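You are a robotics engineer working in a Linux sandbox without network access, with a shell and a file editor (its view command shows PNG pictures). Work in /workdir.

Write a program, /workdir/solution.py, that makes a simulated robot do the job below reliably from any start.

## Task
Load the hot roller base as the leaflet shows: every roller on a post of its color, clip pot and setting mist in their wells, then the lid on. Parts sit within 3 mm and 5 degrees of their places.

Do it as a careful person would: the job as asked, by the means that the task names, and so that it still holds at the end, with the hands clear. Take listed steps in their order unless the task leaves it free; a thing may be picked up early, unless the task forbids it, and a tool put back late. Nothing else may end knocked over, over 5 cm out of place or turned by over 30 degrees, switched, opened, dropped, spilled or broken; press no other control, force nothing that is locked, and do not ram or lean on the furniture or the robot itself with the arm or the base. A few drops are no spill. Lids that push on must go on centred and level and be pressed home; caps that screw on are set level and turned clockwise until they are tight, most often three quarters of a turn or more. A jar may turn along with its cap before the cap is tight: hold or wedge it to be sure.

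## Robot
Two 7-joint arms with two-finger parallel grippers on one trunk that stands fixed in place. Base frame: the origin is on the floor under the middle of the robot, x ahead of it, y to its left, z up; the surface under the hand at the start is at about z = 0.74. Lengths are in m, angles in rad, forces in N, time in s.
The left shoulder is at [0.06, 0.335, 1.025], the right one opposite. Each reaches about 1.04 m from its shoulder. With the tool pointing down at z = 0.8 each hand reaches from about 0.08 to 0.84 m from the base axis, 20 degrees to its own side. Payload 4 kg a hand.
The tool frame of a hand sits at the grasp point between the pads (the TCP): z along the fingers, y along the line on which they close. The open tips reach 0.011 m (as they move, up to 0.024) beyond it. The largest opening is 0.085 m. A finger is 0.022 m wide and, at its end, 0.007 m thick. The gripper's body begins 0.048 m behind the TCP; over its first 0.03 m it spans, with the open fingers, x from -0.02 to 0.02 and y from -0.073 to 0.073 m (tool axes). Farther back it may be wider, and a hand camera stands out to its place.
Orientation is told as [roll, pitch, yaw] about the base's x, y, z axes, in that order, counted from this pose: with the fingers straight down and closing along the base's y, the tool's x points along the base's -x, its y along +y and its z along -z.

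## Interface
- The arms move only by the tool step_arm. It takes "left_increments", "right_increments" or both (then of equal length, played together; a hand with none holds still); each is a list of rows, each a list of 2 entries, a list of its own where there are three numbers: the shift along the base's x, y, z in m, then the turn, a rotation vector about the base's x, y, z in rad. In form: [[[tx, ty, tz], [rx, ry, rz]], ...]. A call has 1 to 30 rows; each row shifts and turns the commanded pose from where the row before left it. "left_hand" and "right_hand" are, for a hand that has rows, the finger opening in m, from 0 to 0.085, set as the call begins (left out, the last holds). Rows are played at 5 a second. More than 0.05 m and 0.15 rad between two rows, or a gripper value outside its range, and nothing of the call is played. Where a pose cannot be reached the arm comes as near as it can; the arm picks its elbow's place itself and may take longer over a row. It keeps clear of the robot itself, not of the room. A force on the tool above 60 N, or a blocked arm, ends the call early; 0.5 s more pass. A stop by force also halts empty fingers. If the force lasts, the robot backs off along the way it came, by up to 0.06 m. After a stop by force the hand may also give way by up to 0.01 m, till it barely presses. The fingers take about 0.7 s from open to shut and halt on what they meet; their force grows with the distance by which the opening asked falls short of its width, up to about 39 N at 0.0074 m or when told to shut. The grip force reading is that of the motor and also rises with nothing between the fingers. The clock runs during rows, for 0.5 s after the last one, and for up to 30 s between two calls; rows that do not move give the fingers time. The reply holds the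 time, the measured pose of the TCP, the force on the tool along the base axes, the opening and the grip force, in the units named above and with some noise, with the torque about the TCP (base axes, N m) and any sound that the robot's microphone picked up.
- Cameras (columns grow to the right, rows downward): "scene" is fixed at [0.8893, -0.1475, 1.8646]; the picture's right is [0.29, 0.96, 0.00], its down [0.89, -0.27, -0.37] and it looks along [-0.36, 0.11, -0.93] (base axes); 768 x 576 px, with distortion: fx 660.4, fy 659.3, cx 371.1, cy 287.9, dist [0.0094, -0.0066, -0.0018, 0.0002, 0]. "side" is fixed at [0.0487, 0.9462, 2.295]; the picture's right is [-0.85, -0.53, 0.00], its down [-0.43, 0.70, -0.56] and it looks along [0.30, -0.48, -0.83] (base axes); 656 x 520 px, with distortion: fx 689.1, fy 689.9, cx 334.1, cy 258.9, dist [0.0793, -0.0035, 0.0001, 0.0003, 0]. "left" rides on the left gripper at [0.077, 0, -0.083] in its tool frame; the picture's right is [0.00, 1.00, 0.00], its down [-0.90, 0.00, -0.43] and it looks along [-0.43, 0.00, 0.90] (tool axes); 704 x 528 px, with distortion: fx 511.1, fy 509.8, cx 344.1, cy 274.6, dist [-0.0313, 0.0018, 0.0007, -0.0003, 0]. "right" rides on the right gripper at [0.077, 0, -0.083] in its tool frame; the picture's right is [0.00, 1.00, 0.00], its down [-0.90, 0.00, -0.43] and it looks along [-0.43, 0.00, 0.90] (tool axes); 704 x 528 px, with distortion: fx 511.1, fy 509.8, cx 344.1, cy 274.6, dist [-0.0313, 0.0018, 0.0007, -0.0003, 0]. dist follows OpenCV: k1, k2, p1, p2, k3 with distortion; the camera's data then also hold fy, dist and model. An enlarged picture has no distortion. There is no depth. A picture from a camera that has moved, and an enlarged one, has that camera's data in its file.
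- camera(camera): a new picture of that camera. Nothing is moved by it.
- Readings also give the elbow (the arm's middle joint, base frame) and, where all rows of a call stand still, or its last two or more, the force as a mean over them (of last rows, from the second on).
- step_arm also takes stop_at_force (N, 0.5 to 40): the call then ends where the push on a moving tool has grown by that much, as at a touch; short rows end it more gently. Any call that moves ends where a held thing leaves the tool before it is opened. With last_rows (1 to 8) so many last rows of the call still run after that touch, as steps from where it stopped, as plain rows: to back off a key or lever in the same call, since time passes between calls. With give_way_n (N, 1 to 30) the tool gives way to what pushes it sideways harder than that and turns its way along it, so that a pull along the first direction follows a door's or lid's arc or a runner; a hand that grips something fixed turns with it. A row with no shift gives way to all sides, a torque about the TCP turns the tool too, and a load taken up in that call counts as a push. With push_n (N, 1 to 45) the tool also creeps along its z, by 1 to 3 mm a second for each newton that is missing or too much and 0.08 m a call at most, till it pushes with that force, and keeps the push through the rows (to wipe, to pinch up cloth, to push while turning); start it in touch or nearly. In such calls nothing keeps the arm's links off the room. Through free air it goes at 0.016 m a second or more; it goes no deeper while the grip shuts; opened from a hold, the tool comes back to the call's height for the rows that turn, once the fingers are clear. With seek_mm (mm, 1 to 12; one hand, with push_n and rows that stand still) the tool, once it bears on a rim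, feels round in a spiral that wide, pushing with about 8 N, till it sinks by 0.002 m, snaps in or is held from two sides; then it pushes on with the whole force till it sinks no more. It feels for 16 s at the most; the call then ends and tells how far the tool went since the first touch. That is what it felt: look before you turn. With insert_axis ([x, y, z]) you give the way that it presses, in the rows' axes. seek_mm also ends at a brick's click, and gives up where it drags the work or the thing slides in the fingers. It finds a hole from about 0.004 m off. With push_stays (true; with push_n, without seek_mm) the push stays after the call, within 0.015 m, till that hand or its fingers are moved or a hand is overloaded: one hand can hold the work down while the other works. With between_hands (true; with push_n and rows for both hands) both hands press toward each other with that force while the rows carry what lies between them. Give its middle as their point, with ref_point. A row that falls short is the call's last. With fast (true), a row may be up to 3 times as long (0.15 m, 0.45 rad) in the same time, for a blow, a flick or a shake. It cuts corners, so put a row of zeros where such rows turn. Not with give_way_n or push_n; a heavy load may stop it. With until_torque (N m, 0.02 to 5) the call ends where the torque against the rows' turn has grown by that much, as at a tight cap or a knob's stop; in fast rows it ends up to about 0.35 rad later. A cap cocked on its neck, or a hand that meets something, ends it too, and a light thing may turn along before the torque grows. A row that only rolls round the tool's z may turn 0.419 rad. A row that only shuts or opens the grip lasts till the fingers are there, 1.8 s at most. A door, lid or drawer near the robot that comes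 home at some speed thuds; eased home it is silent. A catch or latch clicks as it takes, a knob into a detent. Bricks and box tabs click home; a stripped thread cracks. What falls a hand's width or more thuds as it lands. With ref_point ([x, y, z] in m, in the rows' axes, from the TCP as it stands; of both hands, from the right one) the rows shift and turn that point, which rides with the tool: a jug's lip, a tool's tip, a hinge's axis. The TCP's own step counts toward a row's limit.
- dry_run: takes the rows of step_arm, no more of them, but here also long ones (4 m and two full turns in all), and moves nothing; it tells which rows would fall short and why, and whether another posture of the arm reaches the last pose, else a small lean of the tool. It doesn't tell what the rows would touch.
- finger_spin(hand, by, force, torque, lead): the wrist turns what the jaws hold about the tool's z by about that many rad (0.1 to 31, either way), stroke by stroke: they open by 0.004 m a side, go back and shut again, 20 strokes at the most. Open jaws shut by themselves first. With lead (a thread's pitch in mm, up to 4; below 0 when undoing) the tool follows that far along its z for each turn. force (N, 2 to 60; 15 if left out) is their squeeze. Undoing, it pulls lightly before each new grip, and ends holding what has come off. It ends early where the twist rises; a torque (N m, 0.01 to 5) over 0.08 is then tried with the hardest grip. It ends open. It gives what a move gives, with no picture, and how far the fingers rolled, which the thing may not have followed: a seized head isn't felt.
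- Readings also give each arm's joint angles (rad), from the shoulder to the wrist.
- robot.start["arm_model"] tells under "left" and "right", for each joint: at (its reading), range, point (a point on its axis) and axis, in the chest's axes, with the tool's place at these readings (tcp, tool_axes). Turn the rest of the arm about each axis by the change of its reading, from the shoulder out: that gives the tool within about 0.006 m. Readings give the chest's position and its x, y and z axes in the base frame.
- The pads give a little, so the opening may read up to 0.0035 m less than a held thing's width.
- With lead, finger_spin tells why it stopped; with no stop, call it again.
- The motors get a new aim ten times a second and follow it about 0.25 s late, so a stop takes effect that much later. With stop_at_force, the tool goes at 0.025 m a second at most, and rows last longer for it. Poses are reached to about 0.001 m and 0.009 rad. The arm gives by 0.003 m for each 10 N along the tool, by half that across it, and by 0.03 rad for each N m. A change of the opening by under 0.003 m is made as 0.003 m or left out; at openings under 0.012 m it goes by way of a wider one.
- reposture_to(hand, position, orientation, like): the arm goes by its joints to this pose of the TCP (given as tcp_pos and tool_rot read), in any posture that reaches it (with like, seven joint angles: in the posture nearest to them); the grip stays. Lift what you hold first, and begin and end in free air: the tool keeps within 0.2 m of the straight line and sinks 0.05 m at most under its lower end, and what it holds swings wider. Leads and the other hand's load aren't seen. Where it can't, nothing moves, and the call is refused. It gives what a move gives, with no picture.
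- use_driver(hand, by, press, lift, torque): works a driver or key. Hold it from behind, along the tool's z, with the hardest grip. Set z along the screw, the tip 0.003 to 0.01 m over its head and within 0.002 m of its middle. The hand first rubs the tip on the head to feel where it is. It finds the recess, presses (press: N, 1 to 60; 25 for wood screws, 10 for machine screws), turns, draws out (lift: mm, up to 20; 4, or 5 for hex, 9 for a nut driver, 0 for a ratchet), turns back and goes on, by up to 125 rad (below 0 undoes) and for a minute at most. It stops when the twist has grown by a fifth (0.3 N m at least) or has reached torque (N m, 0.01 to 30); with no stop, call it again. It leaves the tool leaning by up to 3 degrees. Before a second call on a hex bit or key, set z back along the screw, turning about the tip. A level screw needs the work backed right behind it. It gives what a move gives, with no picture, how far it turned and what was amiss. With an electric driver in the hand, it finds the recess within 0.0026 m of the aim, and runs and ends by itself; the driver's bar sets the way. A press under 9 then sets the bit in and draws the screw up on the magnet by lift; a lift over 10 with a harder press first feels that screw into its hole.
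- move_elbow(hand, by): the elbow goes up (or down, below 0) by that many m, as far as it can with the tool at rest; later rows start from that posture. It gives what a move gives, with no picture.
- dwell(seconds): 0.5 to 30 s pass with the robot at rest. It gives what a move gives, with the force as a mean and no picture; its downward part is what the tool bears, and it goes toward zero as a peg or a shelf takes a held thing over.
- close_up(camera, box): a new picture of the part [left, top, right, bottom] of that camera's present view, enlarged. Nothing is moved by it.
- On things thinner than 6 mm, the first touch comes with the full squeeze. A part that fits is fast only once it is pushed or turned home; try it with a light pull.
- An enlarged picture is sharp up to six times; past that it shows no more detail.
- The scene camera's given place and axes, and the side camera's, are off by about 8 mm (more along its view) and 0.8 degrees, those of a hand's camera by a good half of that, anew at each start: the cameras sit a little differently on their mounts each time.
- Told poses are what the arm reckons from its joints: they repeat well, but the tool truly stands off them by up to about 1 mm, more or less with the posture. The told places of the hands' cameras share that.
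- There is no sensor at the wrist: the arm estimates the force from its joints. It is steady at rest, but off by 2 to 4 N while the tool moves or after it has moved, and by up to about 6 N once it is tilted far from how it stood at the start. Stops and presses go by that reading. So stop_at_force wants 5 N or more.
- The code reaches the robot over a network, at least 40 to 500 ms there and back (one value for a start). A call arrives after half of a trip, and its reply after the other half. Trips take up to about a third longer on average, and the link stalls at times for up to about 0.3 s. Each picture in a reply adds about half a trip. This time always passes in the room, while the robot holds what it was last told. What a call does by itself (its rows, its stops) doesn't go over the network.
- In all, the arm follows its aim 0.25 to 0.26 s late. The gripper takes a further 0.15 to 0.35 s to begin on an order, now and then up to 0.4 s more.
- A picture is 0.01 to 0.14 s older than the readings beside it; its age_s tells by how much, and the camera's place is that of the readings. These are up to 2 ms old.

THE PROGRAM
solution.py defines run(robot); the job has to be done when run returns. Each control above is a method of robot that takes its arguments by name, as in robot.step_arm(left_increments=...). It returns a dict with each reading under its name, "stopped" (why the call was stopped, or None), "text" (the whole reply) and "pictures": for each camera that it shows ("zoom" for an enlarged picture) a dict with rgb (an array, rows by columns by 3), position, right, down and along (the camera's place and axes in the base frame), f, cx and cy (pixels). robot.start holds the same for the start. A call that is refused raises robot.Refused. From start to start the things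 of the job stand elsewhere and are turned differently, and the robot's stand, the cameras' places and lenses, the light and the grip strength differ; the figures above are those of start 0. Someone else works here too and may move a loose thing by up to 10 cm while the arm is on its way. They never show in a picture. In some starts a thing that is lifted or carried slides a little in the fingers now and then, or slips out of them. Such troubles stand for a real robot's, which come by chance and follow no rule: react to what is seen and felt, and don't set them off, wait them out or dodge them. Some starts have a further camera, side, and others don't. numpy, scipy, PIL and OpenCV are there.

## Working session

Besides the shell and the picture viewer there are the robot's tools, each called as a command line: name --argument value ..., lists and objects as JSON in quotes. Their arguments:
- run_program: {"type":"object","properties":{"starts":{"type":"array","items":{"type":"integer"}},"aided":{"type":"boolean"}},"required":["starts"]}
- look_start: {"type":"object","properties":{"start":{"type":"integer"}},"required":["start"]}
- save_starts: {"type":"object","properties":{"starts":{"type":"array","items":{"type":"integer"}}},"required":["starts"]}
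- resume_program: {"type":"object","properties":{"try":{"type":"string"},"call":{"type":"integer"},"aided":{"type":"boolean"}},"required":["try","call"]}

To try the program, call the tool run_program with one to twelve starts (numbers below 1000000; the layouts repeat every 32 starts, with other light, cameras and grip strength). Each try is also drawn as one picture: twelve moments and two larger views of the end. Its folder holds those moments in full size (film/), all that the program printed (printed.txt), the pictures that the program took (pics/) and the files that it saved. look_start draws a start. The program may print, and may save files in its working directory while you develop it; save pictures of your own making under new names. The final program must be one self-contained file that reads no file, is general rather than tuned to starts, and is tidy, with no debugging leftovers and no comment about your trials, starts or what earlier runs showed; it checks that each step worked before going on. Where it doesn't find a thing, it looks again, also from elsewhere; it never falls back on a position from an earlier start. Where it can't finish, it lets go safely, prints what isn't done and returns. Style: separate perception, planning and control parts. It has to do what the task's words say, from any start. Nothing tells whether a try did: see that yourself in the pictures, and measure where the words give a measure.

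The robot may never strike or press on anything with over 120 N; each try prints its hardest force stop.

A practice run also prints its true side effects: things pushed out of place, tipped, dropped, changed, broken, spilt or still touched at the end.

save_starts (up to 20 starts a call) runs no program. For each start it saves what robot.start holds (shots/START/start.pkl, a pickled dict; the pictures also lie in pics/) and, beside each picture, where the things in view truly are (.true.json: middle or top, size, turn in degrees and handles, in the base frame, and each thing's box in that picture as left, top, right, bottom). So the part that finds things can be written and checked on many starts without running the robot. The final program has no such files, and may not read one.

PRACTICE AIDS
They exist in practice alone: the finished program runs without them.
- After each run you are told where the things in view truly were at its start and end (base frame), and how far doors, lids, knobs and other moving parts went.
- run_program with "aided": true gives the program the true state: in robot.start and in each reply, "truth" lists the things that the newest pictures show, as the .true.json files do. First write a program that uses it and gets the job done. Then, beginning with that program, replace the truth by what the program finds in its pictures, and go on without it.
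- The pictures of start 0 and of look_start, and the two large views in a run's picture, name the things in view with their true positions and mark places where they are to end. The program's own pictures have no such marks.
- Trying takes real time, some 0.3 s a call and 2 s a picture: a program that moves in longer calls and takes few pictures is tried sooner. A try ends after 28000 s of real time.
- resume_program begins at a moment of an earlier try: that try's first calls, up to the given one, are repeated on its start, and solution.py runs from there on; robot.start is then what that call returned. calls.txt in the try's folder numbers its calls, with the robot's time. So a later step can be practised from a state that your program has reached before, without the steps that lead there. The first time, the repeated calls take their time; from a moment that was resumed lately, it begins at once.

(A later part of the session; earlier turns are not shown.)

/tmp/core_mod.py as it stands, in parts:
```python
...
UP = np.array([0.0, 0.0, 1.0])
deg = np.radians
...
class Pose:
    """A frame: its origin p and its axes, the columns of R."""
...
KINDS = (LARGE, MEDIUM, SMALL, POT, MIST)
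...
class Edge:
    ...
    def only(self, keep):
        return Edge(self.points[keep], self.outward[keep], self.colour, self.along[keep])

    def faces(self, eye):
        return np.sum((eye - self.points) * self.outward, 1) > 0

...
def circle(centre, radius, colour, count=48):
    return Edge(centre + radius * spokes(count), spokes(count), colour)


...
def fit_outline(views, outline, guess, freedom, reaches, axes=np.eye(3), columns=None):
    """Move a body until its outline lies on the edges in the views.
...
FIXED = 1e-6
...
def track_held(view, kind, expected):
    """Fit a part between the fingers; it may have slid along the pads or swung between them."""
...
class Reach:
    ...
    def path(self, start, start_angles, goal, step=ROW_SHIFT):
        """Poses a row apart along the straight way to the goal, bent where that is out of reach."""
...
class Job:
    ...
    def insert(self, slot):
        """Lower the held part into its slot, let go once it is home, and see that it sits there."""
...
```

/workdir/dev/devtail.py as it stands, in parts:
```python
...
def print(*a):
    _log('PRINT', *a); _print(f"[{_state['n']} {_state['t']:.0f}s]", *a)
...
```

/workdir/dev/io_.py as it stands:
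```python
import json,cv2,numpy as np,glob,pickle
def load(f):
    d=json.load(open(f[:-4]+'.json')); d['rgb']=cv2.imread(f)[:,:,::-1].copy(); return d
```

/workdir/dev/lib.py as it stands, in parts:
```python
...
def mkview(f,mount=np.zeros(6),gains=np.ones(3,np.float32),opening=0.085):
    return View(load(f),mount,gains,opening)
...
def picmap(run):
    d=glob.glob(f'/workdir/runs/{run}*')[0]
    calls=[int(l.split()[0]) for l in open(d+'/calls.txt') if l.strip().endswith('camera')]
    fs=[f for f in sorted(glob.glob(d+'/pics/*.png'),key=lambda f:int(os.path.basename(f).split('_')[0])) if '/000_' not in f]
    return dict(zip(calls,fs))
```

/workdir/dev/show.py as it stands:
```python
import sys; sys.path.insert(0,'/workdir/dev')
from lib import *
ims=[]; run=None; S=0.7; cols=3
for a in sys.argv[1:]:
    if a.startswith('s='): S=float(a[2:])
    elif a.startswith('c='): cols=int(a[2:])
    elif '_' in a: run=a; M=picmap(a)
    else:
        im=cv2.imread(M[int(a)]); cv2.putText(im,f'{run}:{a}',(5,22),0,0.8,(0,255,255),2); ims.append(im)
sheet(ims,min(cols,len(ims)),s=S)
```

```bash
cd /workdir && ls runs && ls runs/010_start4 && sed -n 120,260p runs/010_start4/log.txt | cut -c1-220
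```

```text
002_start1
003_start0
004_start0
005_start0
006_start11
006_start13
006_start14
006_start3
006_start6
006_start8
007_start0
007_start13
007_start14
007_start8
008_start0
009_start0
010_start1
010_start13
010_start14
010_start2
010_start4
010_start8
calls.txt
film
film.png
log.txt
pics
printed.txt
solution.py
[ 76  139.4] l e (0.4 -0.2 -1.6) 3  (596.5 -172.4 898.0) f (0.8 -0.7 -3.1) gap 0.0367  
[ 77  140.5] l e (0.5 -0.6 -1.8) 2  (596.7 -173.3 897.2) f (0.8 0.7 -2.1) gap 0.0367  
[ 78  141.6] l e (1.1 -0.6 -1.4) 2  (597.1 -172.8 897.9) f (-1.0 0.5 -3.6) gap 0.0367  
[ 79  145.0] l e (0.9 -0.4 1.7) 12 F (596.4 -172.7 841.5) f (0.5 0.8 -0.3) gap 0.0367 stopped in row 12 (left hand): the force on the tool changed by as much as was asked; the commanded pose now lies on the row's line, a
[ 80  146.1] l e (0.1 0.0 -0.5) 2  (596.5 -172.7 841.8) f (-1.5 0.8 -2.1) gap 0.0367  
[ 81  147.9] l e (1.1 0.4 -0.5) 4  (597.5 -172.3 841.8) f (1.0 -1.1 -2.1) gap 0.0455  
[ 82  149.4] l e (1.1 0.4 0.2) 4  (597.5 -172.3 909.9) f (-0.4 0.3 -2.4) gap 0.0455  
[ 83  149.4] camera left
[ 83  149.4]     TRUTH large hot roller [0.597, -0.172, 0.817] yaw -89.0 tilt 0
[ 83  149.4]    slot_is_filled 2 True
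[ 83  149.4]    choose slot 3 left large roller (461.1 308.6 804.0) angles (26 25 0) clear 9.1
[ 84  153.2] l e (0.4 0.3 -0.8) 14  (461.1 307.6 898.9) f (-0.3 -1.6 -1.0) gap 0.0495  
[ 85  154.4] l e (0.7 0.3 -0.3) 3  (462.4 308.2 864.3) f (-0.5 -0.8 -1.5) gap 0.0495  
[ 86  154.4] camera left
[ 86  154.4]    note_things shown 6 known 14411
[ 87  156.5] l e (1.1 0.0 -0.8) 3  (462.4 308.2 835.2) f (0.4 -1.7 -1.1) gap 0.0495  
[ 88  158.7] l e (0.2 -0.0 0.1) 8 F (461.1 308.4 796.5) f (-1.3 -0.6 -1.1) gap 0.0495  
[ 89  161.0] l e (0.1 0.1 0.2) 5  (461.0 308.5 796.6) f (-0.5 -0.6 -1.8) gap 0.0365  
[ 90  163.1] l e (0.6 0.2 0.7) 7  (461.5 308.6 924.2) f (0.7 1.4 -4.6) gap 0.0365  
[ 91  163.1] camera left
[ 91  163.1]     TRUTH large hot roller [0.462, 0.31, 0.898] yaw -44.0 tilt 0
[ 91  163.1]    track_held large roller (461.3 309.1 928.1) yaw 0.04 ax (-0.4 -0.3) hits 92/93 first 48/48 d (-1.6 0.6 3.8)
[ 92  164.4] l e (0.7 -0.0 0.4) 2  (461.6 308.4 927.8) f (-0.3 0.9 -3.7) gap 0.0365  
[ 93  168.8] l e (0.9 -0.0 0.2) 15  (550.3 -206.1 927.9) f (-0.2 -1.4 -3.2) gap 0.0365  
[ 94  168.8] camera left
[ 94  168.8]     TRUTH large hot roller [0.552, -0.205, 0.903] yaw -73.0 tilt 1
[ 94  168.8]    follow_base True (561.6 -127.9 786.0) -143.44
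[ 94  168.8]    has_slid False
[ 95  171.2] l e (0.5 -0.4 0.3) 3  (549.4 -206.3 898.8) f (0.4 -0.8 -4.2) gap 0.0365  
[ 96  172.3] l e (0.2 -0.7 0.2) 2  (549.5 -206.3 898.6) f (0.4 -0.7 -4.1) gap 0.0365  
[ 97  175.3] l e (0.2 -0.9 2.9) 12 F (549.8 -206.2 842.4) f (-2.1 0.5 2.5) gap 0.0365  
[ 98  176.4] l e (0.2 -0.9 1.5) 2  (549.8 -206.2 842.5) f (-2.8 2.0 0.6) gap 0.0365  
[ 99  178.7] l e (0.1 -0.9 1.5) 4  (549.7 -206.2 842.5) f (-1.1 -0.7 -1.5) gap 0.0452  
[100  180.2] l e (0.6 -1.5 0.1) 4  (550.2 -206.8 908.2) f (0.8 0.3 -1.9) gap 0.0452  
[101  180.2] camera left
[101  180.2]     TRUTH large hot roller [0.551, -0.205, 0.817] yaw -73.0 tilt 0
[101  180.2]    slot_is_filled 3 True
[101  180.2]    choose slot 4 left medium roller (648.1 344.2 804.0) angles (1 25 0) clear 7.1
[102  184.2] l e (-0.3 -0.3 -0.0) 15  (648.0 344.3 899.7) f (-0.5 -2.2 -2.1) gap 0.0452  
[103  185.5] l e (-0.5 -1.1 -0.1) 3  (648.6 342.3 863.8) f (0.1 -0.1 -2.5) gap 0.0452  
[104  185.5] camera left
[104  185.5]    note_things shown 3 known 04411
[105  187.3] l e (-0.5 -1.1 0.1) 3  (646.7 342.0 835.8) f (0.5 -0.8 -1.1) gap 0.0452  
[106  189.7] l e (-1.0 -1.3 -0.3) 9 F (646.1 341.8 795.3) f (-0.3 -0.4 -0.9) gap 0.0452  
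[107  191.8] l e (-0.0 -1.0 -0.4) 5  (647.1 342.1 795.2) f (-1.2 -0.6 -1.0) gap 0.0307  
[108  193.9] l e (-0.6 -1.1 0.5) 7  (646.5 342.0 924.5) f (1.4 -0.7 -3.2) gap 0.0307  
[109  193.9] camera left
[109  193.9]     TRUTH medium hot roller [0.647, 0.343, 0.904] yaw -90.0 tilt 0
[109  193.9]    track_held medium roller (644.9 342.5 931.7) yaw 0.04 ax (9.2 0.2) hits 65/78 first 48/48 d (-1.4 0.5 0.2)
[110  197.7] l e (-1.0 -1.3 0.5) 12  (653.8 -63.3 925.1) f (0.2 0.9 -3.3) gap 0.0307  
[111  197.7] camera left
[111  197.7]     TRUTH medium hot roller [0.658, -0.064, 0.905] yaw -124.0 tilt 9
[111  197.7]    follow_base True (562.8 -128.5 786.0) -143.43
[111  197.7]    has_slid False
[112  199.3] l e (-0.3 -0.6 0.3) 3  (656.1 -63.1 895.7) f (0.3 -0.7 -2.0) gap 0.0307  
[113  200.4] l e (-0.6 -0.1 0.4) 2  (655.2 -63.3 895.9) f (0.3 0.5 -2.9) gap 0.0307  
[114  201.4] l e (-0.5 0.1 0.4) 2  (655.5 -63.6 895.8) f (0.3 0.1 -2.5) gap 0.0307  
[115  203.0] l e (-0.4 -0.1 50.5) 12 F (655.6 -64.0 887.0) f (0.2 -0.7 -1.5) gap 0.0307 stopped in row 5 (left hand): the force on the tool changed by as much as was asked; the commanded pose now lies on the row's line, 
[116  204.5] l e (0.4 -0.2 50.2) 11 F (655.8 -64.0 887.0) f (0.2 -0.2 -0.7) gap 0.0307 stopped in row 4 (left hand): the force on the tool changed by as much as was asked; the commanded pose now lies on the row's line, a
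[117  205.6] l e (-0.3 -0.7 -0.5) 2  (655.5 -64.7 924.3) f (2.3 -1.4 -4.3) gap 0.0307  
[118  206.7] l e (-0.6 -0.4 -0.1) 2  (655.2 -63.5 925.3) f (1.3 -0.7 -4.0) gap 0.0307  
[119  206.7] camera left
[119  206.7]    follow_base True (562.9 -128.4 786.0) -143.44
[119  206.7]    has_slid False
[120  208.3] l e (-0.0 -0.5 -0.5) 3  (655.7 -63.6 895.5) f (0.4 -0.7 -2.6) gap 0.0307  
[121  209.4] l e (0.1 -0.1 -0.3) 2  (655.4 -63.1 896.2) f (1.7 -0.4 -3.4) gap 0.0307  
[122  210.4] l e (-0.3 -1.0 -0.0) 2  (654.8 -64.4 896.2) f (0.5 0.2 -2.8) gap 0.0307  
[123  212.1] l e (-0.5 -1.1 50.0) 12 F (654.9 -63.6 887.0) f (0.8 0.0 -1.5) gap 0.0307 stopped in row 5 (left hand): the force on the tool changed by as much as was asked; the commanded pose now lies on the row's line, a
[124  213.6] l e (-0.4 -0.1 50.1) 11 F (654.8 -63.6 887.1) f (0.6 0.3 -0.7) gap 0.0307 stopped in row 4 (left hand): the force on the tool changed by as much as was asked; the commanded pose now lies on the row's line, a
[125  214.6] l e (0.0 -0.3 -0.1) 2  (654.8 -63.9 924.9) f (-0.4 0.3 -3.9) gap 0.0307  
[126  215.7] l e (-0.2 -0.5 -0.4) 2  (655.0 -63.7 924.7) f (-0.6 -0.8 -2.3) gap 0.0307  
[127  215.7] camera left
[127  215.7]    follow_base True (562.8 -128.4 786.0) -143.42
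[127  215.7]    has_slid False
[128  217.3] l e (0.3 0.4 0.2) 3  (657.4 -64.0 896.4) f (0.8 -2.3 -1.7) gap 0.0307  
[129  218.3] l e (0.2 -0.4 -0.5) 2  (656.9 -65.7 895.2) f (1.5 0.3 -2.8) gap 0.0307  
[130  219.4] l e (-0.1 -0.3 0.0) 2  (656.6 -64.7 896.4) f (0.6 -0.8 -1.7) gap 0.0307  
[131  221.0] l e (0.2 -0.5 50.1) 12 F (657.2 -65.1 887.0) f (1.6 -0.2 -1.2) gap 0.0307 stopped in row 5 (left hand): the force on the tool changed by as much as was asked; the commanded pose now lies on the row's line, a
[132  222.5] l e (0.3 -0.1 50.1) 11 F (657.2 -65.0 887.0) f (-0.9 -0.4 -2.1) gap 0.0307 stopped in row 4 (left hand): the force on the tool changed by as much as was asked; the commanded pose now lies on the row's line, 
[133  223.6] l e (-0.6 0.6 0.5) 2  (656.6 -64.4 925.4) f (-0.8 0.1 -2.2) gap 0.0307  
[134  224.6] l e (-0.6 0.5 -0.4) 2  (655.3 -63.9 923.9) f (-0.3 -0.3 -1.2) gap 0.0307  
[135  224.6] camera left
[135  224.6]    follow_base True (562.7 -128.4 786.0) -143.45
[135  224.6]    has_slid False
[136  226.2] l e (-0.4 0.9 -0.5) 3  (653.9 -62.1 895.9) f (0.6 -0.6 -2.5) gap 0.0307  
[137  227.3] l e (0.2 0.1 -0.2) 2  (654.3 -63.3 896.3) f (1.0 -1.1 -1.3) gap 0.0307  
[138  228.4] l e (-0.5 0.4 0.0) 2  (653.0 -62.3 896.2) f (-0.3 -0.2 -2.5) gap 0.0307  
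[139  230.1] l e (-1.0 0.0 49.8) 12 F (653.2 -62.9 886.8) f (0.7 0.3 -1.5) gap 0.0307 stopped in row 5 (left hand): the force on the tool changed by as much as was asked; the commanded pose now lies on the row's line, as
[140  231.5] l e (-0.9 0.1 49.7) 10 F (652.8 -62.4 886.7) f (0.5 -0.5 -0.1) gap 0.0307 stopped in row 4 (left hand): the force on the tool changed by as much as was asked; the commanded pose now lies on the row's line, a
[141  232.6] l e (0.8 0.4 0.4) 2  (653.6 -62.0 925.4) f (0.7 -0.5 -3.3) gap 0.0307  
[142  233.6] l e (0.4 0.5 -0.8) 2  (655.0 -63.5 923.8) f (-0.2 0.5 -4.2) gap 0.0307  
[143  233.6] camera left
[143  233.6]    follow_base True (563.0 -128.4 786.0) -143.39
[143  233.6]    has_slid False
[144  235.3] l e (0.4 0.2 -0.4) 3  (656.4 -62.3 895.9) f (1.4 -0.1 -2.6) gap 0.0307  
[145  236.3] l e (0.5 -0.0 -0.1) 2  (656.6 -62.1 895.9) f (0.7 0.5 -3.0) gap 0.0307  
[146  237.9] l e (0.1 0.7 50.2) 12 F (656.1 -61.2 886.9) f (-0.8 -0.6 -2.0) gap 0.0307 stopped in row 5 (left hand): the force on the tool changed by as much as was asked; the commanded pose now lies on the row's line, a
[147  239.5] l e (-0.1 0.4 50.3) 11 F (656.4 -61.5 886.9) f (0.3 -1.0 -1.5) gap 0.0307 stopped in row 4 (left hand): the force on the tool changed by as much as was asked; the commanded pose now lies on the row's line, a
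[148  240.5] l e (0.0 -0.4 0.2) 2  (656.4 -61.9 924.8) f (-0.1 -1.7 -3.6) gap 0.0307  
[149  241.6] l e (-0.1 -0.6 -0.8) 2  (655.3 -63.8 923.5) f (-1.3 0.0 -4.2) gap 0.0307  
[150  241.6] camera left
[150  241.6]    follow_base True (562.9 -128.3 786.0) -143.38
[150  241.6]    has_slid False
[151  243.3] l e (0.1 -0.2 -0.3) 3  (654.4 -65.0 896.3) f (0.6 -1.2 -0.8) gap 0.0307  
[152  244.4] l e (0.5 -0.7 -0.2) 2  (654.6 -65.9 895.9) f (0.0 -0.6 -2.7) gap 0.0307  
[153  245.4] l e (0.8 -0.1 -0.1) 2  (654.5 -64.8 895.9) f (0.2 -0.5 -2.1) gap 0.0307  
[154  247.1] l e (0.9 0.5 50.1) 12 F (654.3 -64.9 887.0) f (-0.1 0.5 -3.1) gap 0.0307 stopped in row 5 (left hand): the force on the tool changed by as much as was asked; the commanded pose now lies on the row's line, as
[155  248.6] l e (0.1 0.5 50.1) 11 F (654.3 -64.9 886.9) f (0.7 -1.2 -3.2) gap 0.0307 stopped in row 4 (left hand): the force on the tool changed by as much as was asked; the commanded pose now lies on the row's line, as
[155  248.6] PRINT the medium roller: it does not go in; trying again
[156  249.7] l e (-0.2 -0.1 0.4) 2  (654.1 -65.0 925.2) f (0.6 -2.1 -2.6) gap 0.0307  
[157  252.7] l e (-1.1 0.6 -0.2) 12  (646.0 342.3 924.2) f (0.1 -0.9 -2.8) gap 0.0307  
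[158  254.6] l e (-1.1 0.2 -0.4) 6  (647.5 341.6 819.9) f (2.4 -0.5 -2.7) gap 0.0307  
[159  256.5] l e (-0.4 0.1 2.7) 6 F (648.3 341.9 795.2) f (-1.1 -1.5 1.2) gap 0.0307  
[160  257.6] l e (-0.3 0.2 1.6) 2  (648.4 342.0 795.2) f (-0.8 -1.5 0.7) gap 0.0307  
[161  259.4] l e (-1.0 0.0 0.5) 4  (647.7 341.8 794.1) f (1.0 -1.0 -1.7) gap 0.0395  
[162  260.9] l e (-1.5 0.3 0.2) 4  (647.2 342.1 899.3) f (0.1 0.2 -2.4) gap 0.0395  
[162  260.9]    choose slot 4 left medium roller (527.5 226.4 804.0) angles (-43 25 0) clear 7.1
[163  263.0] l e (-1.7 -0.2 0.4) 7  (528.3 224.8 899.7) f (-0.1 -0.2 -2.1) gap 0.0435  
[164  264.2] l e (-1.4 0.5 -0.2) 3  (527.8 225.7 862.9) f (-0.7 -0.4 -2.3) gap 0.0435  
[165  264.2] camera left
[165  264.2]    note_things shown 3 known 03411
[166  266.1] l e (-1.1 -0.2 -0.1) 3  (526.4 226.4 835.9) f (0.3 -0.1 -2.8) gap 0.0435  
[167  268.7] l e (-1.1 0.5 -0.6) 9 F (526.1 227.8 795.2) f (-0.8 1.3 -1.6) gap 0.0435  
[168  270.8] l e (-1.2 0.3 -0.5) 5  (526.0 227.6 795.3) f (-0.3 0.0 -1.8) gap 0.0305  
[169  272.8] l e (-1.1 0.4 0.2) 7  (526.1 227.7 924.5) f (0.7 0.9 -2.7) gap 0.0305  
[170  272.8] camera left
[170  272.8]     TRUTH medium hot roller [0.526, 0.228, 0.904] yaw -90.0 tilt 0
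[170  272.8]    track_held medium roller (524.9 228.4 934.2) yaw 0.04 ax (-0.5 0.1) hits 83/95 first 48/48 d (0.4 0.5 -1.5)
[171  276.3] l e (0.1 1.6 -0.8) 9  (655.1 -60.9 921.3) f (-1.1 -1.0 -1.7) gap 0.0305  
[172  276.3] camera left
[172  276.3]     TRUTH medium hot roller [0.656, -0.06, 0.901] yaw -81.0 tilt 0
[172  276.3]    follow_base True (562.6 -128.1 786.0) -143.45
[172  276.3]    has_slid False
[173  278.7] l e (-0.1 0.6 -0.4) 3  (653.5 -63.3 893.6) f (0.4 0.3 -1.9) gap 0.0305  
[174  279.8] l e (-0.6 0.5 -0.3) 2  (653.2 -62.3 893.4) f (1.3 -1.9 -1.5) gap 0.0305  
[175  280.9] l e (-0.0 0.4 -0.1) 2  (654.3 -62.3 893.4) f (1.3 -1.7 -1.5) gap 0.0305  
[176  284.0] l e (-0.3 0.6 2.6) 12 F (653.4 -62.1 837.0) f (-0.9 0.3 2.8) gap 0.0305  
[177  285.0] l e (-0.3 0.5 1.0) 2  (653.4 -62.2 837.0) f (-0.2 -0.2 1.4) gap 0.0305  
[178  286.7] l e (-0.1 0.6 0.2) 4  (653.6 -62.1 836.2) f (-0.6 -0.6 -1.8) gap 0.0393  
[179  288.2] l e (0.5 1.2 0.7) 4  (654.2 -61.5 910.3) f (0.0 -0.5 -2.4) gap 0.0393  
[180  288.2] camera left
```

```bash
cd /workdir && grep -h -E "track_held|has_slid True|PRINT" runs/009*/log.txt runs/010_start*/log.txt | cut -c1-170 | head -120; python3 dev/show.py 010_start4 109 111 170 s=0.9
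```

```text
[ 39   68.9]    track_held large roller (528.1 408.3 931.3) yaw -0.02 ax (-0.1 0.1) hits 81/84 first 48/48 d (1.5 0.1 1.0)
[ 41   72.0]    has_slid True
[ 43   73.3]    track_held large roller (561.9 -69.4 932.2) yaw -42.94 ax (-0.8 0.8) hits 84/84 first 48/48 d (-0.9 0.0 -0.4)
[ 59   94.3]    track_held large roller (565.3 161.5 928.6) yaw -0.03 ax (-0.1 0.2) hits 85/85 first 48/48 d (-1.6 0.2 3.6)
[ 78  120.1]    track_held large roller (587.5 401.1 930.5) yaw -0.04 ax (-0.2 0.2) hits 80/82 first 48/48 d (0.5 0.1 1.3)
[ 96  144.8]    track_held large roller (586.1 284.4 932.5) yaw 0.07 ax (-0.0 0.2) hits 81/82 first 48/48 d (0.5 0.1 0.2)
[114  169.1]    track_held medium roller (587.2 226.9 933.2) yaw -0.00 ax (-0.1 0.2) hits 91/91 first 48/48 d (1.8 0.1 0.4)
[132  195.5]    track_held medium roller (646.8 341.9 932.0) yaw 0.01 ax (-0.3 0.1) hits 90/91 first 48/48 d (0.6 0.2 0.6)
[134  199.0]    has_slid True
[136  200.4]    track_held medium roller (487.8 -85.0 931.4) yaw -89.96 ax (-0.0 0.1) hits 82/89 first 48/48 d (-0.9 -0.1 -0.2)
[154  224.5]    track_held medium roller (449.5 211.1 929.1) yaw -0.11 ax (-0.2 0.4) hits 92/92 first 48/48 d (-2.3 0.1 3.1)
[173  252.5]    track_held medium roller (455.4 326.9 928.0) yaw -0.02 ax (-0.3 0.0) hits 69/92 first 28/48 d (-2.2 0.2 3.8)
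[192  280.9]    track_held small roller (647.1 400.8 932.3) yaw -0.02 ax (-0.1 0.2) hits 92/99 first 48/48 d (1.0 0.1 0.7)
[210  306.8]    track_held small roller (682.6 159.3 928.4) yaw -0.09 ax (0.1 0.3) hits 100/100 first 48/48 d (-1.8 0.1 3.7)
[229  334.8]    track_held small roller (433.4 429.2 928.4) yaw -0.06 ax (-1.2 -1.7) hits 39/103 first 0/48 d (-3.9 0.1 3.5)
[229  334.8] PRINT the small roller: it does not sit in the fingers as it should; trying again
[243  355.6]    track_held small roller (569.5 333.5 931.8) yaw -0.13 ax (-0.1 0.4) hits 96/100 first 48/48 d (-0.1 0.1 0.2)
[245  358.9]    has_slid True
[247  360.2]    track_held small roller (470.0 -8.6 931.9) yaw -85.75 ax (-0.0 0.1) hits 92/97 first 48/48 d (-0.3 -0.0 -0.4)
[275  400.5]    track_held small roller (433.2 428.1 926.9) yaw -0.03 ax (-1.2 -1.4) hits 39/103 first 0/48 d (-4.9 0.3 4.4)
[275  400.5] PRINT the small roller: it does not sit in the fingers as it should; trying again
[299  438.5]    track_held small roller (433.1 429.0 927.0) yaw -0.02 ax (-1.3 -1.6) hits 39/102 first 0/48 d (-4.8 0.3 3.9)
[299  438.5] PRINT the small roller: it does not sit in the fingers as it should; trying again
[323  476.2]    track_held small roller (432.6 429.2 926.7) yaw -0.08 ax (-1.4 -1.5) hits 39/103 first 0/48 d (-5.0 0.3 4.2)
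[323  476.2] PRINT the small roller: it does not sit in the fingers as it should; trying again
[347  513.1]    track_held small roller (434.5 429.2 925.8) yaw -0.05 ax (-1.4 -1.8) hits 39/103 first 0/48 d (-4.9 0.3 5.2)
[347  513.1] PRINT the small roller: it does not sit in the fingers as it should; trying again
[371  550.9]    track_held small roller (435.8 431.3 926.3) yaw -0.00 ax (-0.2 -0.0) hits 42/100 first 5/48 d (-2.5 0.3 5.9)
[371  550.9] PRINT the small roller: it does not sit in the fingers as it should; trying again
[395  588.1]    track_held small roller (435.5 429.4 926.3) yaw -0.02 ax (-1.5 -1.6) hits 39/103 first 0/48 d (-4.9 0.3 4.8)
[395  588.1] PRINT the small roller: it does not sit in the fingers as it should; trying again
[419  625.8]    track_held small roller (434.7 429.6 926.0) yaw -0.03 ax (-1.3 -1.5) hits 39/102 first 0/48 d (-5.1 0.4 4.9)
[419  625.8] PRINT the small roller: it does not sit in the fingers as it should; trying again
[425  635.1] PRINT Giving up: the small roller did not work out.
[426  637.0] PRINT Not done: 1 x small roller, 1 x clip pot, 1 x setting mist, lid
[ 49  105.9]    track_held large roller (668.9 504.0 935.9) yaw -0.04 ax (-0.3 -0.2) hits 88/88 first 48/48 d (2.8 0.7 -3.1)
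[ 50  110.6] PRINT the large roller: the left arm fell short of a pose; trying again
[ 64  137.5]    track_held large roller (617.0 328.1 935.0) yaw 0.24 ax (-0.4 -0.4) hits 86/86 first 48/48 d (1.3 0.8 -2.9)
[ 65  141.1] PRINT the large roller: the left arm fell short of a pose; trying again
[ 79  168.5]    track_held large roller (526.2 444.4 934.4) yaw 0.22 ax (-0.2 -0.2) hits 90/90 first 48/48 d (1.5 0.7 -1.6)
[ 82  174.7] PRINT the large roller: the left arm fell short of a pose; trying again
[ 97  203.5]    track_held large roller (669.9 504.6 936.3) yaw 0.09 ax (-0.1 -0.3) hits 87/87 first 48/48 d (2.4 0.6 -3.4)
[ 98  207.9] PRINT the large roller: the left arm fell short of a pose; trying again
[112  236.8]    track_held large roller (438.4 401.2 931.1) yaw -0.18 ax (-0.2 -0.2) hits 91/92 first 48/48 d (-1.0 0.6 0.8)
[113  241.0] PRINT the large roller: the left arm fell short of a pose; trying again
[127  269.3]    track_held large roller (526.2 443.6 934.8) yaw 0.20 ax (-0.4 -0.4) hits 87/87 first 48/48 d (1.8 0.7 -2.5)
[128  274.2] PRINT the large roller: the left arm fell short of a pose; trying again
[144  307.5]    track_held large roller (671.1 504.9 936.4) yaw 0.15 ax (-0.3 -0.2) hits 88/88 first 48/48 d (2.8 0.6 -3.3)
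[145  311.8] PRINT the large roller: the left arm fell short of a pose; trying again
[151  324.9] PRINT Giving up: the large roller did not work out.
[152  327.7] PRINT Not done: 4 x large roller, 4 x medium roller, 4 x small roller, 1 x clip pot, 1 x setting mist, lid
[ 39   79.7]    track_held large roller (625.1 402.1 932.8) yaw 0.04 ax (-0.1 -0.0) hits 79/79 first 48/48 d (0.3 -0.3 -1.1)
[ 55  101.3] PRINT the large roller: it will not stay put over its place; trying again
[ 68  124.5] PRINT the large roller: the fingers did not close on it; trying again
[ 81  140.2]    track_held large roller (746.1 227.4 930.7) yaw -0.02 ax (0.0 0.1) hits 81/81 first 48/48 d (-0.0 -0.3 1.0)
[ 97  160.1] PRINT the large roller: it will not stay put over its place; trying again
[111  183.1]    track_held large roller (521.7 298.5 927.5) yaw 0.10 ax (-0.0 0.1) hits 84/85 first 48/48 d (-2.8 -0.4 3.2)
[128  203.8] PRINT the large roller: it will not stay put over its place; trying again
[141  226.7] PRINT the large roller: it slipped out of the fingers; trying again
[143  230.7] PRINT the large roller: the left arm fell short of a pose; trying again
[144  231.6] PRINT the large roller: the left arm fell short of a pose; trying again
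[144  231.6] PRINT Giving up: the large roller did not work out.
[145  234.3] PRINT Not done: 4 x large roller, 4 x medium roller, 4 x small roller, 1 x clip pot, 1 x setting mist, lid
[ 41   79.2]    track_held large roller (534.2 432.2 928.2) yaw 0.03 ax (-0.2 -0.1) hits 87/87 first 48/48 d (-2.2 0.1 2.6)
[ 60  107.7]    track_held large roller (688.4 402.1 933.8) yaw 0.04 ax (-0.2 -0.1) hits 82/82 first 48/48 d (0.6 0.1 -1.0)
[ 77  134.0]    track_held large roller (819.1 230.1 933.4) yaw 0.10 ax (-0.3 -0.1) hits 82/82 first 48/48 d (0.9 0.1 -0.9)
[ 95  161.3]    track_held large roller (687.8 285.9 932.9) yaw 0.05 ax (-0.2 0.2) hits 83/83 first 48/48 d (0.7 0.2 -0.7)
[111  186.6]    track_held medium roller (630.4 249.5 934.6) yaw 0.04 ax (-0.3 -0.0) hits 85/89 first 48/48 d (0.6 -0.0 -1.6)
[129  213.4]    track_held medium roller (630.4 410.7 934.3) yaw 0.01 ax (-0.3 -0.3) hits 92/92 first 48/48 d (1.5 0.1 -0.8)
[147  240.7]    track_held medium roller (526.8 230.1 930.5) yaw -0.01 ax (-0.4 -0.0) hits 94/94 first 48/48 d (-1.8 0.2 1.7)
[165  267.6]    track_held medium roller (748.0 343.2 934.2) yaw -0.01 ax (-0.3 -0.0) hits 87/90 first 48/48 d (0.8 0.2 -1.3)
[183  295.6]    track_held small roller (698.0 227.8 932.1) yaw -0.05 ax (-0.2 -0.0) hits 99/99 first 48/48 d (0.5 0.2 -0.3)
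[201  322.3]    track_held small roller (695.9 339.3 932.6) yaw 0.05 ax (-0.2 -0.2) hits 97/97 first 48/48 d (0.8 0.2 -0.3)
[219  350.1]    track_held small roller (577.8 225.4 933.2) yaw 0.24 ax (-0.1 0.0) hits 94/95 first 48/48 d (0.3 -0.1 -0.2)
[237  376.8]    track_held small roller (530.2 291.4 934.0) yaw 10.68 ax (4.7 -7.2) hits 30/112 first 15/48 d (9.8 -1.3 -1.9)
[237  376.8] PRINT the small roller: it does not sit in the fingers as it should; trying again
[250  395.1] PRINT the small roller: the left arm fell short of a pose; trying again
[256  435.3] PRINT freeing the hand: a move was refused: row 26 steps farther than a row can; nothing moved
[262  475.5] PRINT the small roller: a move was refused: row 27 steps farther than a row can; nothing moved; trying again
[266  482.4] PRINT the small roller: the left arm fell short of a pose; trying again
[266  482.4] PRINT the small roller: a move was refused: 3.9248066363149174 is not a number from -1.5 to 1.5; trying again
[266  482.4] PRINT the small roller: a move was refused: 3.9248066363149174 is not a number from -1.5 to 1.5; trying again
[266  482.4] PRINT the small roller: a move was refused: 3.9248066363149174 is not a number from -1.5 to 1.5; trying again
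[266  482.4] PRINT Giving up: the small roller did not work out.
[ 47   87.8]    track_held large roller (587.3 351.8 933.3) yaw -0.16 ax (-0.2 0.1) hits 83/83 first 48/48 d (-0.8 -0.4 -0.9)
[ 63  112.8]    track_held large roller (586.9 235.9 933.0) yaw -0.13 ax (-0.1 0.3) hits 84/84 first 48/48 d (-0.2 -0.3 -0.4)
[ 79  136.6]    track_held large roller (527.7 294.6 934.0) yaw -0.04 ax (-0.2 0.3) hits 84/84 first 48/48 d (0.2 -0.5 -0.7)
[ 97  163.5]    track_held large roller (557.8 121.5 930.5) yaw -0.15 ax (0.1 0.4) hits 83/86 first 48/48 d (-2.3 -0.5 2.2)
[115  188.7]    track_held medium roller (662.6 218.2 934.1) yaw -0.10 ax (0.0 0.3) hits 90/90 first 48/48 d (0.7 -0.4 -1.1)
[133  214.7]    track_held medium roller (448.4 309.7 929.3) yaw 0.02 ax (-0.2 0.1) hits 90/90 first 48/48 d (-2.2 -0.3 2.0)
[152  241.7]    track_held medium roller (574.8 174.6 934.0) yaw 0.01 ax (-0.0 0.1) hits 88/88 first 48/48 d (0.7 -0.4 -1.2)
[169  265.8]    track_held medium roller (430.6 169.4 928.8) yaw -0.12 ax (-0.1 0.3) hits 92/92 first 48/48 d (-2.2 -0.4 2.1)
[188  292.2]    track_held small roller (744.0 174.2 931.5) yaw -0.05 ax (-0.1 0.3) hits 100/100 first 48/48 d (-0.5 -0.3 0.6)
[206  316.1]    track_held small roller (634.1 155.7 937.1) yaw -0.21 ax (-0.3 0.2) hits 96/96 first 48/48 d (3.1 -0.4 -3.8)
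[224  340.3]    track_held small roller (528.3 237.2 925.6) yaw 3.46 ax (8.9 -4.6) hits 20/100 first 14/48 d (-1.9 -1.7 6.9)
[224  340.3] PRINT the small roller: it does not sit in the fingers as it should; trying again
[238  360.0]    track_held small roller (441.0 246.1 920.9) yaw -35.31 ax (7.7 -2.3) hits 51/112 first 18/48 d (-1.2 -1.3 11.6)
[238  360.0] PRINT the small roller: it does not sit in the fingers as it should; trying again
[252  380.2]    track_held small roller (525.8 236.3 934.3) yaw 85.20 ax (-0.5 -5.9) hits 16/112 first 0/48 d (0.4 -0.4 -0.2)
[252  380.2] PRINT the small roller: it does not sit in the fingers as it should; trying again
[ 37   76.9]    track_held large roller (725.0 219.2 933.2) yaw 0.11 ax (-0.4 -0.0) hits 84/84 first 48/48 d (-0.1 0.7 -1.5)
[ 53  102.6]    track_held large roller (433.9 246.4 929.0) yaw 0.20 ax (-0.1 -0.3) hits 87/87 first 48/48 d (-1.7 0.6 2.1)
[ 72  132.6]    track_held large roller (453.2 400.3 929.0) yaw 0.04 ax (-0.3 -0.4) hits 85/89 first 48/48 d (-2.6 0.6 2.4)
[ 91  163.1]    track_held large roller (461.3 309.1 928.1) yaw 0.04 ax (-0.4 -0.3) hits 92/93 first 48/48 d (-1.6 0.6 3.8)
[109  193.9]    track_held medium roller (644.9 342.5 931.7) yaw 0.04 ax (9.2 0.2) hits 65/78 first 48/48 d (-1.4 0.5 0.2)
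[155  248.6] PRINT the medium roller: it does not go in; trying again
[170  272.8]    track_held medium roller (524.9 228.4 934.2) yaw 0.04 ax (-0.5 0.1) hits 83/95 first 48/48 d (0.4 0.5 -1.5)
[188  301.6]    track_held medium roller (528.2 400.4 933.2) yaw 0.34 ax (0.1 -0.7) hits 74/95 first 48/48 d (-0.1 0.8 -1.0)
[206  330.6]    track_held medium roller (526.0 342.4 934.3) yaw -0.05 ax (-0.3 0.0) hits 69/95 first 48/48 d (0.6 0.6 -1.4)
[226  362.4]    track_held medium roller (647.0 341.7 934.1) yaw -0.03 ax (-0.3 0.1) hits 66/94 first 48/48 d (0.7 0.5 -1.7)
[244  391.1]    track_held small roller (673.5 282.5 946.4) yaw 0.80 ax (-0.4 -0.1) hits 76/88 first 41/48 d (9.7 0.6 -10.8)
[264  416.7]    has_slid True
[266  418.4]    track_held small roller (652.0 -61.2 932.6) yaw -31.26 ax (-0.6 0.2) hits 77/89 first 39/48 d (-0.1 0.1 -0.4)
[296  455.2] PRINT the small roller: a move was refused: row 1 steps farther than a row can; nothing moved; trying again
[ 41   95.6]    track_held large roller (688.6 551.1 932.8) yaw 0.17 ax (-0.4 -0.3) hits 84/86 first 48/48 d (-0.1 0.4 -1.1)
[ 59  128.7]    track_held large roller (689.2 435.4 931.5) yaw -0.04 ax (-0.2 -0.2) hits 87/87 first 48/48 d (0.2 0.5 -0.1)
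[ 77  160.8]    track_held large roller (749.3 361.5 932.2) yaw 0.02 ax (-0.3 -0.1) hits 86/87 first 48/48 d (-0.6 0.5 -0.4)
[ 93  190.2]    track_held large roller (621.2 500.0 933.1) yaw -0.01 ax (-0.3 -0.1) hits 86/86 first 48/48 d (-0.0 0.6 -0.8)
[111  223.4]    track_held medium roller (621.7 435.3 931.8) yaw 0.06 ax (0.1 -0.2) hits 87/93 first 48/48 d (-0.1 0.5 -0.0)
[129  256.7]    track_held medium roller (628.2 377.7 933.2) yaw -0.03 ax (-0.2 -0.0) hits 92/94 first 48/48 d (0.9 0.4 -0.8)
```

View /workdir/dev/t.png

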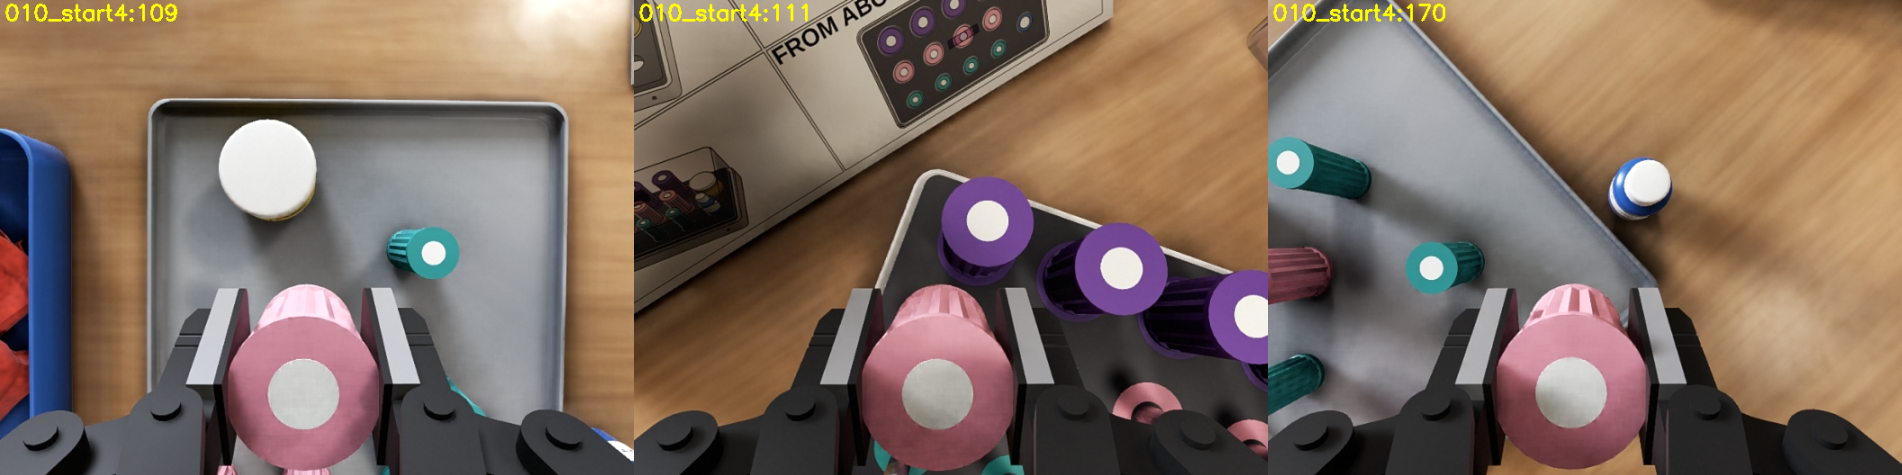

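```bash
cd /workdir && cat >> dev/lib.py <<'EOF'
import re
def parse(run):
    """yield dict per camera call: n, side, mount, gains, gap, lines"""
    d=glob.glob(f'/workdir/runs/{run}*')[0]; M=picmap(run)
    mount={'left':np.zeros(6),'right':np.zeros(6)}; gains={s:np.ones(3,np.float32) for s in mount}; gap={'left':0.085,'right':0.085}
    out={}; side=None
    for l in open(d+'/log.txt'):
        m=re.match(r'\[\s*(\d+)\s+([\d.]+)\] (.*)',l)
        if not m: continue
        n,txt=int(m[1]),m[3]
        if txt.startswith('camera'):
            side=txt.split()[1]
            if n in M: out[n]=dict(n=n,side=side,mount=mount[side],gains=gains[side],gap=gap[side],lines=[],file=M[n],run=run)
        elif txt[:2] in('l ','r '):
            g=re.search(r'gap ([\d.]+)',txt)
            if g: gap['left' if txt[0]=='l' else 'right']=float(g[1])
        else:
            t=txt.strip()
            if t.startswith('white_balance'): gains[side]=np.float32(re.search(r'\((.*?)\)',t)[1].split())
            if t.startswith('solve_mount'): mount[side]=np.array(re.search(r'\((.*?)\)',t)[1].split(),float)/1000
            if n in out: out[n]['lines'].append(t)
    return out
def vw(c): return mkview(c['file'],c['mount'],c['gains'],c['gap'])
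def nums(t,i=0): return np.array(re.findall(r'\(([-\d. ]+)\)',t)[i].split(),float)
KIND={k.name:k for k in KINDS}
EOF
cat > dev/h1.py <<'EOF'
import sys; sys.path.insert(0,'/workdir/dev')
from lib import *
for run in ['009_start0','010_start1/','010_start2','010_start4','010_start8','010_start13','010_start14']:
    for c in parse(run).values():
        L=[l for l in c['lines'] if l.startswith('track_held ')]
        if not L or c['n']>230: continue
        kind=[k for k in KINDS if k.name in L[0]][0]
        v=vw(c); exp=Pose(v.tool.p+UP*kind.grip)
        def top(eye):
            e=[circle(np.zeros(3),kind.mark,'white',96), circle(np.zeros(3),kind.radius,kind.colour,96)]
            e[1]=e[1].only(~e[1].faces(eye))
            return e
        fr=[0.004,0.001,0.004,deg(0.4),deg(10),FIXED]
        f=fit_outline([v],top,exp,fr,[0.004,0.002,0.001,0.0006],v.tool.R)
        f1=fit_outline([v],lambda e:top(e)[:1],exp,fr,[0.004,0.002,0.001,0.0006],v.tool.R)
        sw=lambda f: np.degrees(np.cross(UP,f.pose.axis)@v.tool.R[:,1])
        g=track_held(v,kind,exp)
        print(run,c['n'],kind.name[:5],'top %.1f'%sw(f),f.hits,f.seen,'sp %.1f'%np.degrees(f.spread[4]),' dot %.1f'%sw(f1),' whole %.1f'%sw(g),g.hits,g.seen)
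EOF
python3 dev/h1.py; grep -n -E "joint|short" runs/010_start1/log.txt | head -8 | cut -c1-330; sed -n '/^\[ 6[2-8] /p' runs/010_start13/log.txt | cut -c1-200;  sed -n '/^\[1\(3[5-9]\|4[0-4]\) /p' runs/010_start13/log.txt | cut -c1-260
```

```text
009_start0 39 large top -0.5 [96  5] [96. 10.] sp 0.6  dot -0.8  whole -0.1 [48  3 29] [48.  5. 29.]
009_start0 43 large top 0.6 [96  8] [96.  8.] sp 0.6  dot 0.4  whole 0.9 [48  4 32] [48.  4. 32.]
009_start0 59 large top -0.6 [96 11] [96. 12.] sp 0.6  dot -0.9  whole -0.1 [48  4 31] [48.  6. 31.]
009_start0 78 large top -0.5 [96  5] [96. 10.] sp 0.6  dot -0.7  whole -0.1 [48  2 28] [48.  4. 30.]
009_start0 96 large top -0.4 [96  8] [96.  8.] sp 0.6  dot -0.5  whole -0.0 [48  4 30] [48.  4. 30.]
009_start0 114 mediu top -1.0 [96 16] [96. 16.] sp 0.6  dot -1.4  whole 0.0 [48  8 32] [48.  8. 32.]
009_start0 132 mediu top -0.2 [96 13] [96. 15.] sp 0.7  dot -1.2  whole 0.1 [48  7 34] [48.  8. 34.]
009_start0 136 mediu top -0.6 [96  4] [96. 12.] sp 0.7  dot -0.6  whole -0.1 [48  2 34] [48.  6. 34.]
009_start0 154 mediu top -0.7 [96  8] [96. 16.] sp 0.7  dot -1.6  whole -0.1 [48  5 34] [48.  9. 34.]
009_start0 173 mediu top -0.9 [96  5] [96. 19.] sp 0.8  dot -1.1  whole 0.1 [48  2 34] [48. 10. 34.]
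009_start0 192 small top 1.9 [96 18] [96. 29.] sp 0.6  dot -1.8  whole -0.1 [48  9 36] [48. 15. 36.]
009_start0 210 small top 1.3 [96 30] [96. 30.] sp 0.6  dot -1.5  whole -0.2 [48 15 37] [48. 15. 37.]
009_start0 229 small top -2.9 [96  0] [96. 30.] sp 1.1  dot -2.9  whole -0.3 [48  0 36] [48. 15. 36.]
81:[ 50  110.6] l e (1.2 18.3 -1.9) 15  (637.9 -21.6 919.8) f (2.2 -0.1 0.5) gap 0.0368  left hand out of reach, approached as far as the arm can: row 14 (row 14: joint 1 at its end (1 is at the shoulder); short by 0.016 m and 0.035 rad)
82:[ 50  110.6] PRINT the large roller: the left arm fell short of a pose; trying again
101:[ 65  141.1] l e (-0.4 12.5 -0.5) 11  (638.2 -26.3 920.2) f (1.2 0.4 0.2) gap 0.0368  left hand out of reach, approached as far as the arm can: row 10 (row 10: joint 1 at its end (1 is at the shoulder); short by 0.011 m and 0.0 rad)
102:[ 65  141.1] PRINT the large roller: the left arm fell short of a pose; trying again
121:[ 80  172.8] l e (-1.0 9.3 0.7) 14  (636.6 -27.7 921.9) f (-0.1 -0.2 -1.7) gap 0.0364  left hand out of reach, approached as far as the arm can: row 13 (row 13: joint 1 at its end (1 is at the shoulder); short by 0.011 m and 0.017 rad)
126:[ 82  174.7] l e (-1.6 9.6 21.5) 3  (637.0 -29.2 913.8) f (0.4 -0.6 -1.8) gap 0.0364  left hand out of reach, approached as far as the arm can: row 1 (row 1: joint 1 at its end (1 is at the shoulder); short by 0.007 m and 0.0 rad)
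127:[ 82  174.7] PRINT the large roller: the left arm fell short of a pose; trying again
146:[ 98  207.9] l e (0.7 17.0 0.0) 15  (640.3 -21.7 919.7) f (1.3 -0.2 -0.9) gap 0.0364  left hand out of reach, approached as far as the arm can: row 14 (row 14: joint 1 at its end (1 is at the shoulder); short by 0.017 m and 0.035 rad)
[ 62  115.1] l e (-0.7 -0.0 0.5) 3  (660.3 338.3 899.7) f (-0.5 1.5 0.4) gap 0.0496  
[ 63  116.2] l e (-1.1 0.7 -0.5) 3  (659.4 339.8 862.7) f (0.9 0.9 0.3) gap 0.0496  
[ 64  116.2] camera left
[ 64  116.2]    note_things shown 4 known 34411
[ 65  118.0] l e (-0.6 0.7 -0.4) 3  (661.1 340.0 835.8) f (1.3 0.4 0.7) gap 0.0496  
[ 66  120.4] l e (-0.8 0.5 -0.2) 9 F (660.4 339.7 795.8) f (1.0 1.4 1.2) gap 0.0496  
[ 67  122.5] l e (-0.9 0.6 -0.2) 5  (660.3 339.8 795.8) f (0.8 1.2 1.1) gap 0.0296  
[ 68  124.5] l e (-0.9 0.5 -0.2) 4  (660.3 339.7 795.8) f (0.8 1.3 1.2) gap 0.0496  
[ 68  124.5] PRINT the large roller: the fingers did not close on it; trying again
[135  217.3] l e (0.0 1.0 0.2) 5  (626.3 402.8 899.3) f (0.3 0.2 -0.4) gap 0.0496  
[136  218.5] l e (-0.3 0.8 -0.4) 3  (625.7 402.8 862.6) f (1.1 1.2 1.0) gap 0.0496  
[137  218.5] camera left
[137  218.5]    note_things shown 6 known 24411
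[138  220.3] l e (0.7 0.7 0.0) 3  (625.6 402.6 835.9) f (0.8 1.4 1.6) gap 0.0496  
[139  222.7] l e (0.4 0.5 0.1) 9 F (624.3 402.5 795.5) f (0.8 1.1 1.5) gap 0.0496  
[140  224.8] l e (0.4 0.6 0.3) 5  (624.3 402.6 795.7) f (0.6 1.1 1.4) gap 0.0366  
[141  226.7] l e (0.4 0.8 0.1) 7  (624.3 402.8 923.3) f (-0.2 0.1 0.7) gap 0.0296 stopped in row 7 (left hand): the held thing left the tool; the commanded pose is now the measured one heard: thud stopped in row 7 (left hand): the held thing left the tool; the
[141  226.7] PRINT the large roller: it slipped out of the fingers; trying again
[142  228.5] l e (-0.2 -0.3 0.3) 4  (624.1 402.5 923.6) f (0.1 0.1 0.1) gap 0.0448  
[142  228.5]    choose slot 0 left large roller (629.7 332.9 803.7) angles (-60 32 -0) clear 7.6
[143  230.7] l e (-1.9 23.1 7.8) 9  (628.4 356.9 907.0) f (1.3 1.4 1.9) gap 0.0496  left hand out of reach, approached as far as the arm can: row 6 (row 6: joint 7 at its end (1 is at the shoulder); short by 0.006 m and 0.087 rad)
[143  230.7] PRINT the large roller: the left arm fell short of a pose; trying again
[143  230.7]    choose slot 0 left large roller (629.7 332.9 803.7) angles (-60 32 -0) clear 7.6
[144  231.6] l e (-2.6 23.0 7.4) 4  (627.8 356.1 906.9) f (0.5 0.1 1.3) gap 0.0496  left hand out of reach, approached as far as the arm can: row 1 (row 1: joint 7 at its end (1 is at the shoulder); short by 0.008 m and 0.105 rad)
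[144  231.6] PRINT the large roller: the left arm fell short of a pose; trying again
[144  231.6] PRINT Giving up: the large roller did not work out.Traceback (most recent call last):
  File "/workdir/dev/h1.py", line 4, in <module>
    for c in parse(run).values():
             ~~~~~^^^^^
  File "/workdir/dev/lib.py", line 32, in parse
    d=glob.glob(f'/workdir/runs/{run}*')[0]; M=picmap(run)
                                               ~~~~~~^^^^^
  File "/workdir/dev/lib.py", line 26, in picmap
    calls=[int(l.split()[0]) for l in open(d+'/calls.txt') if l.strip().endswith('camera')]
                                      ~~~~^^^^^^^^^^^^^^^^
NotADirectoryError: [Errno 20] Not a directory: '/workdir/runs/010_start1/log.txt/calls.txt'
```

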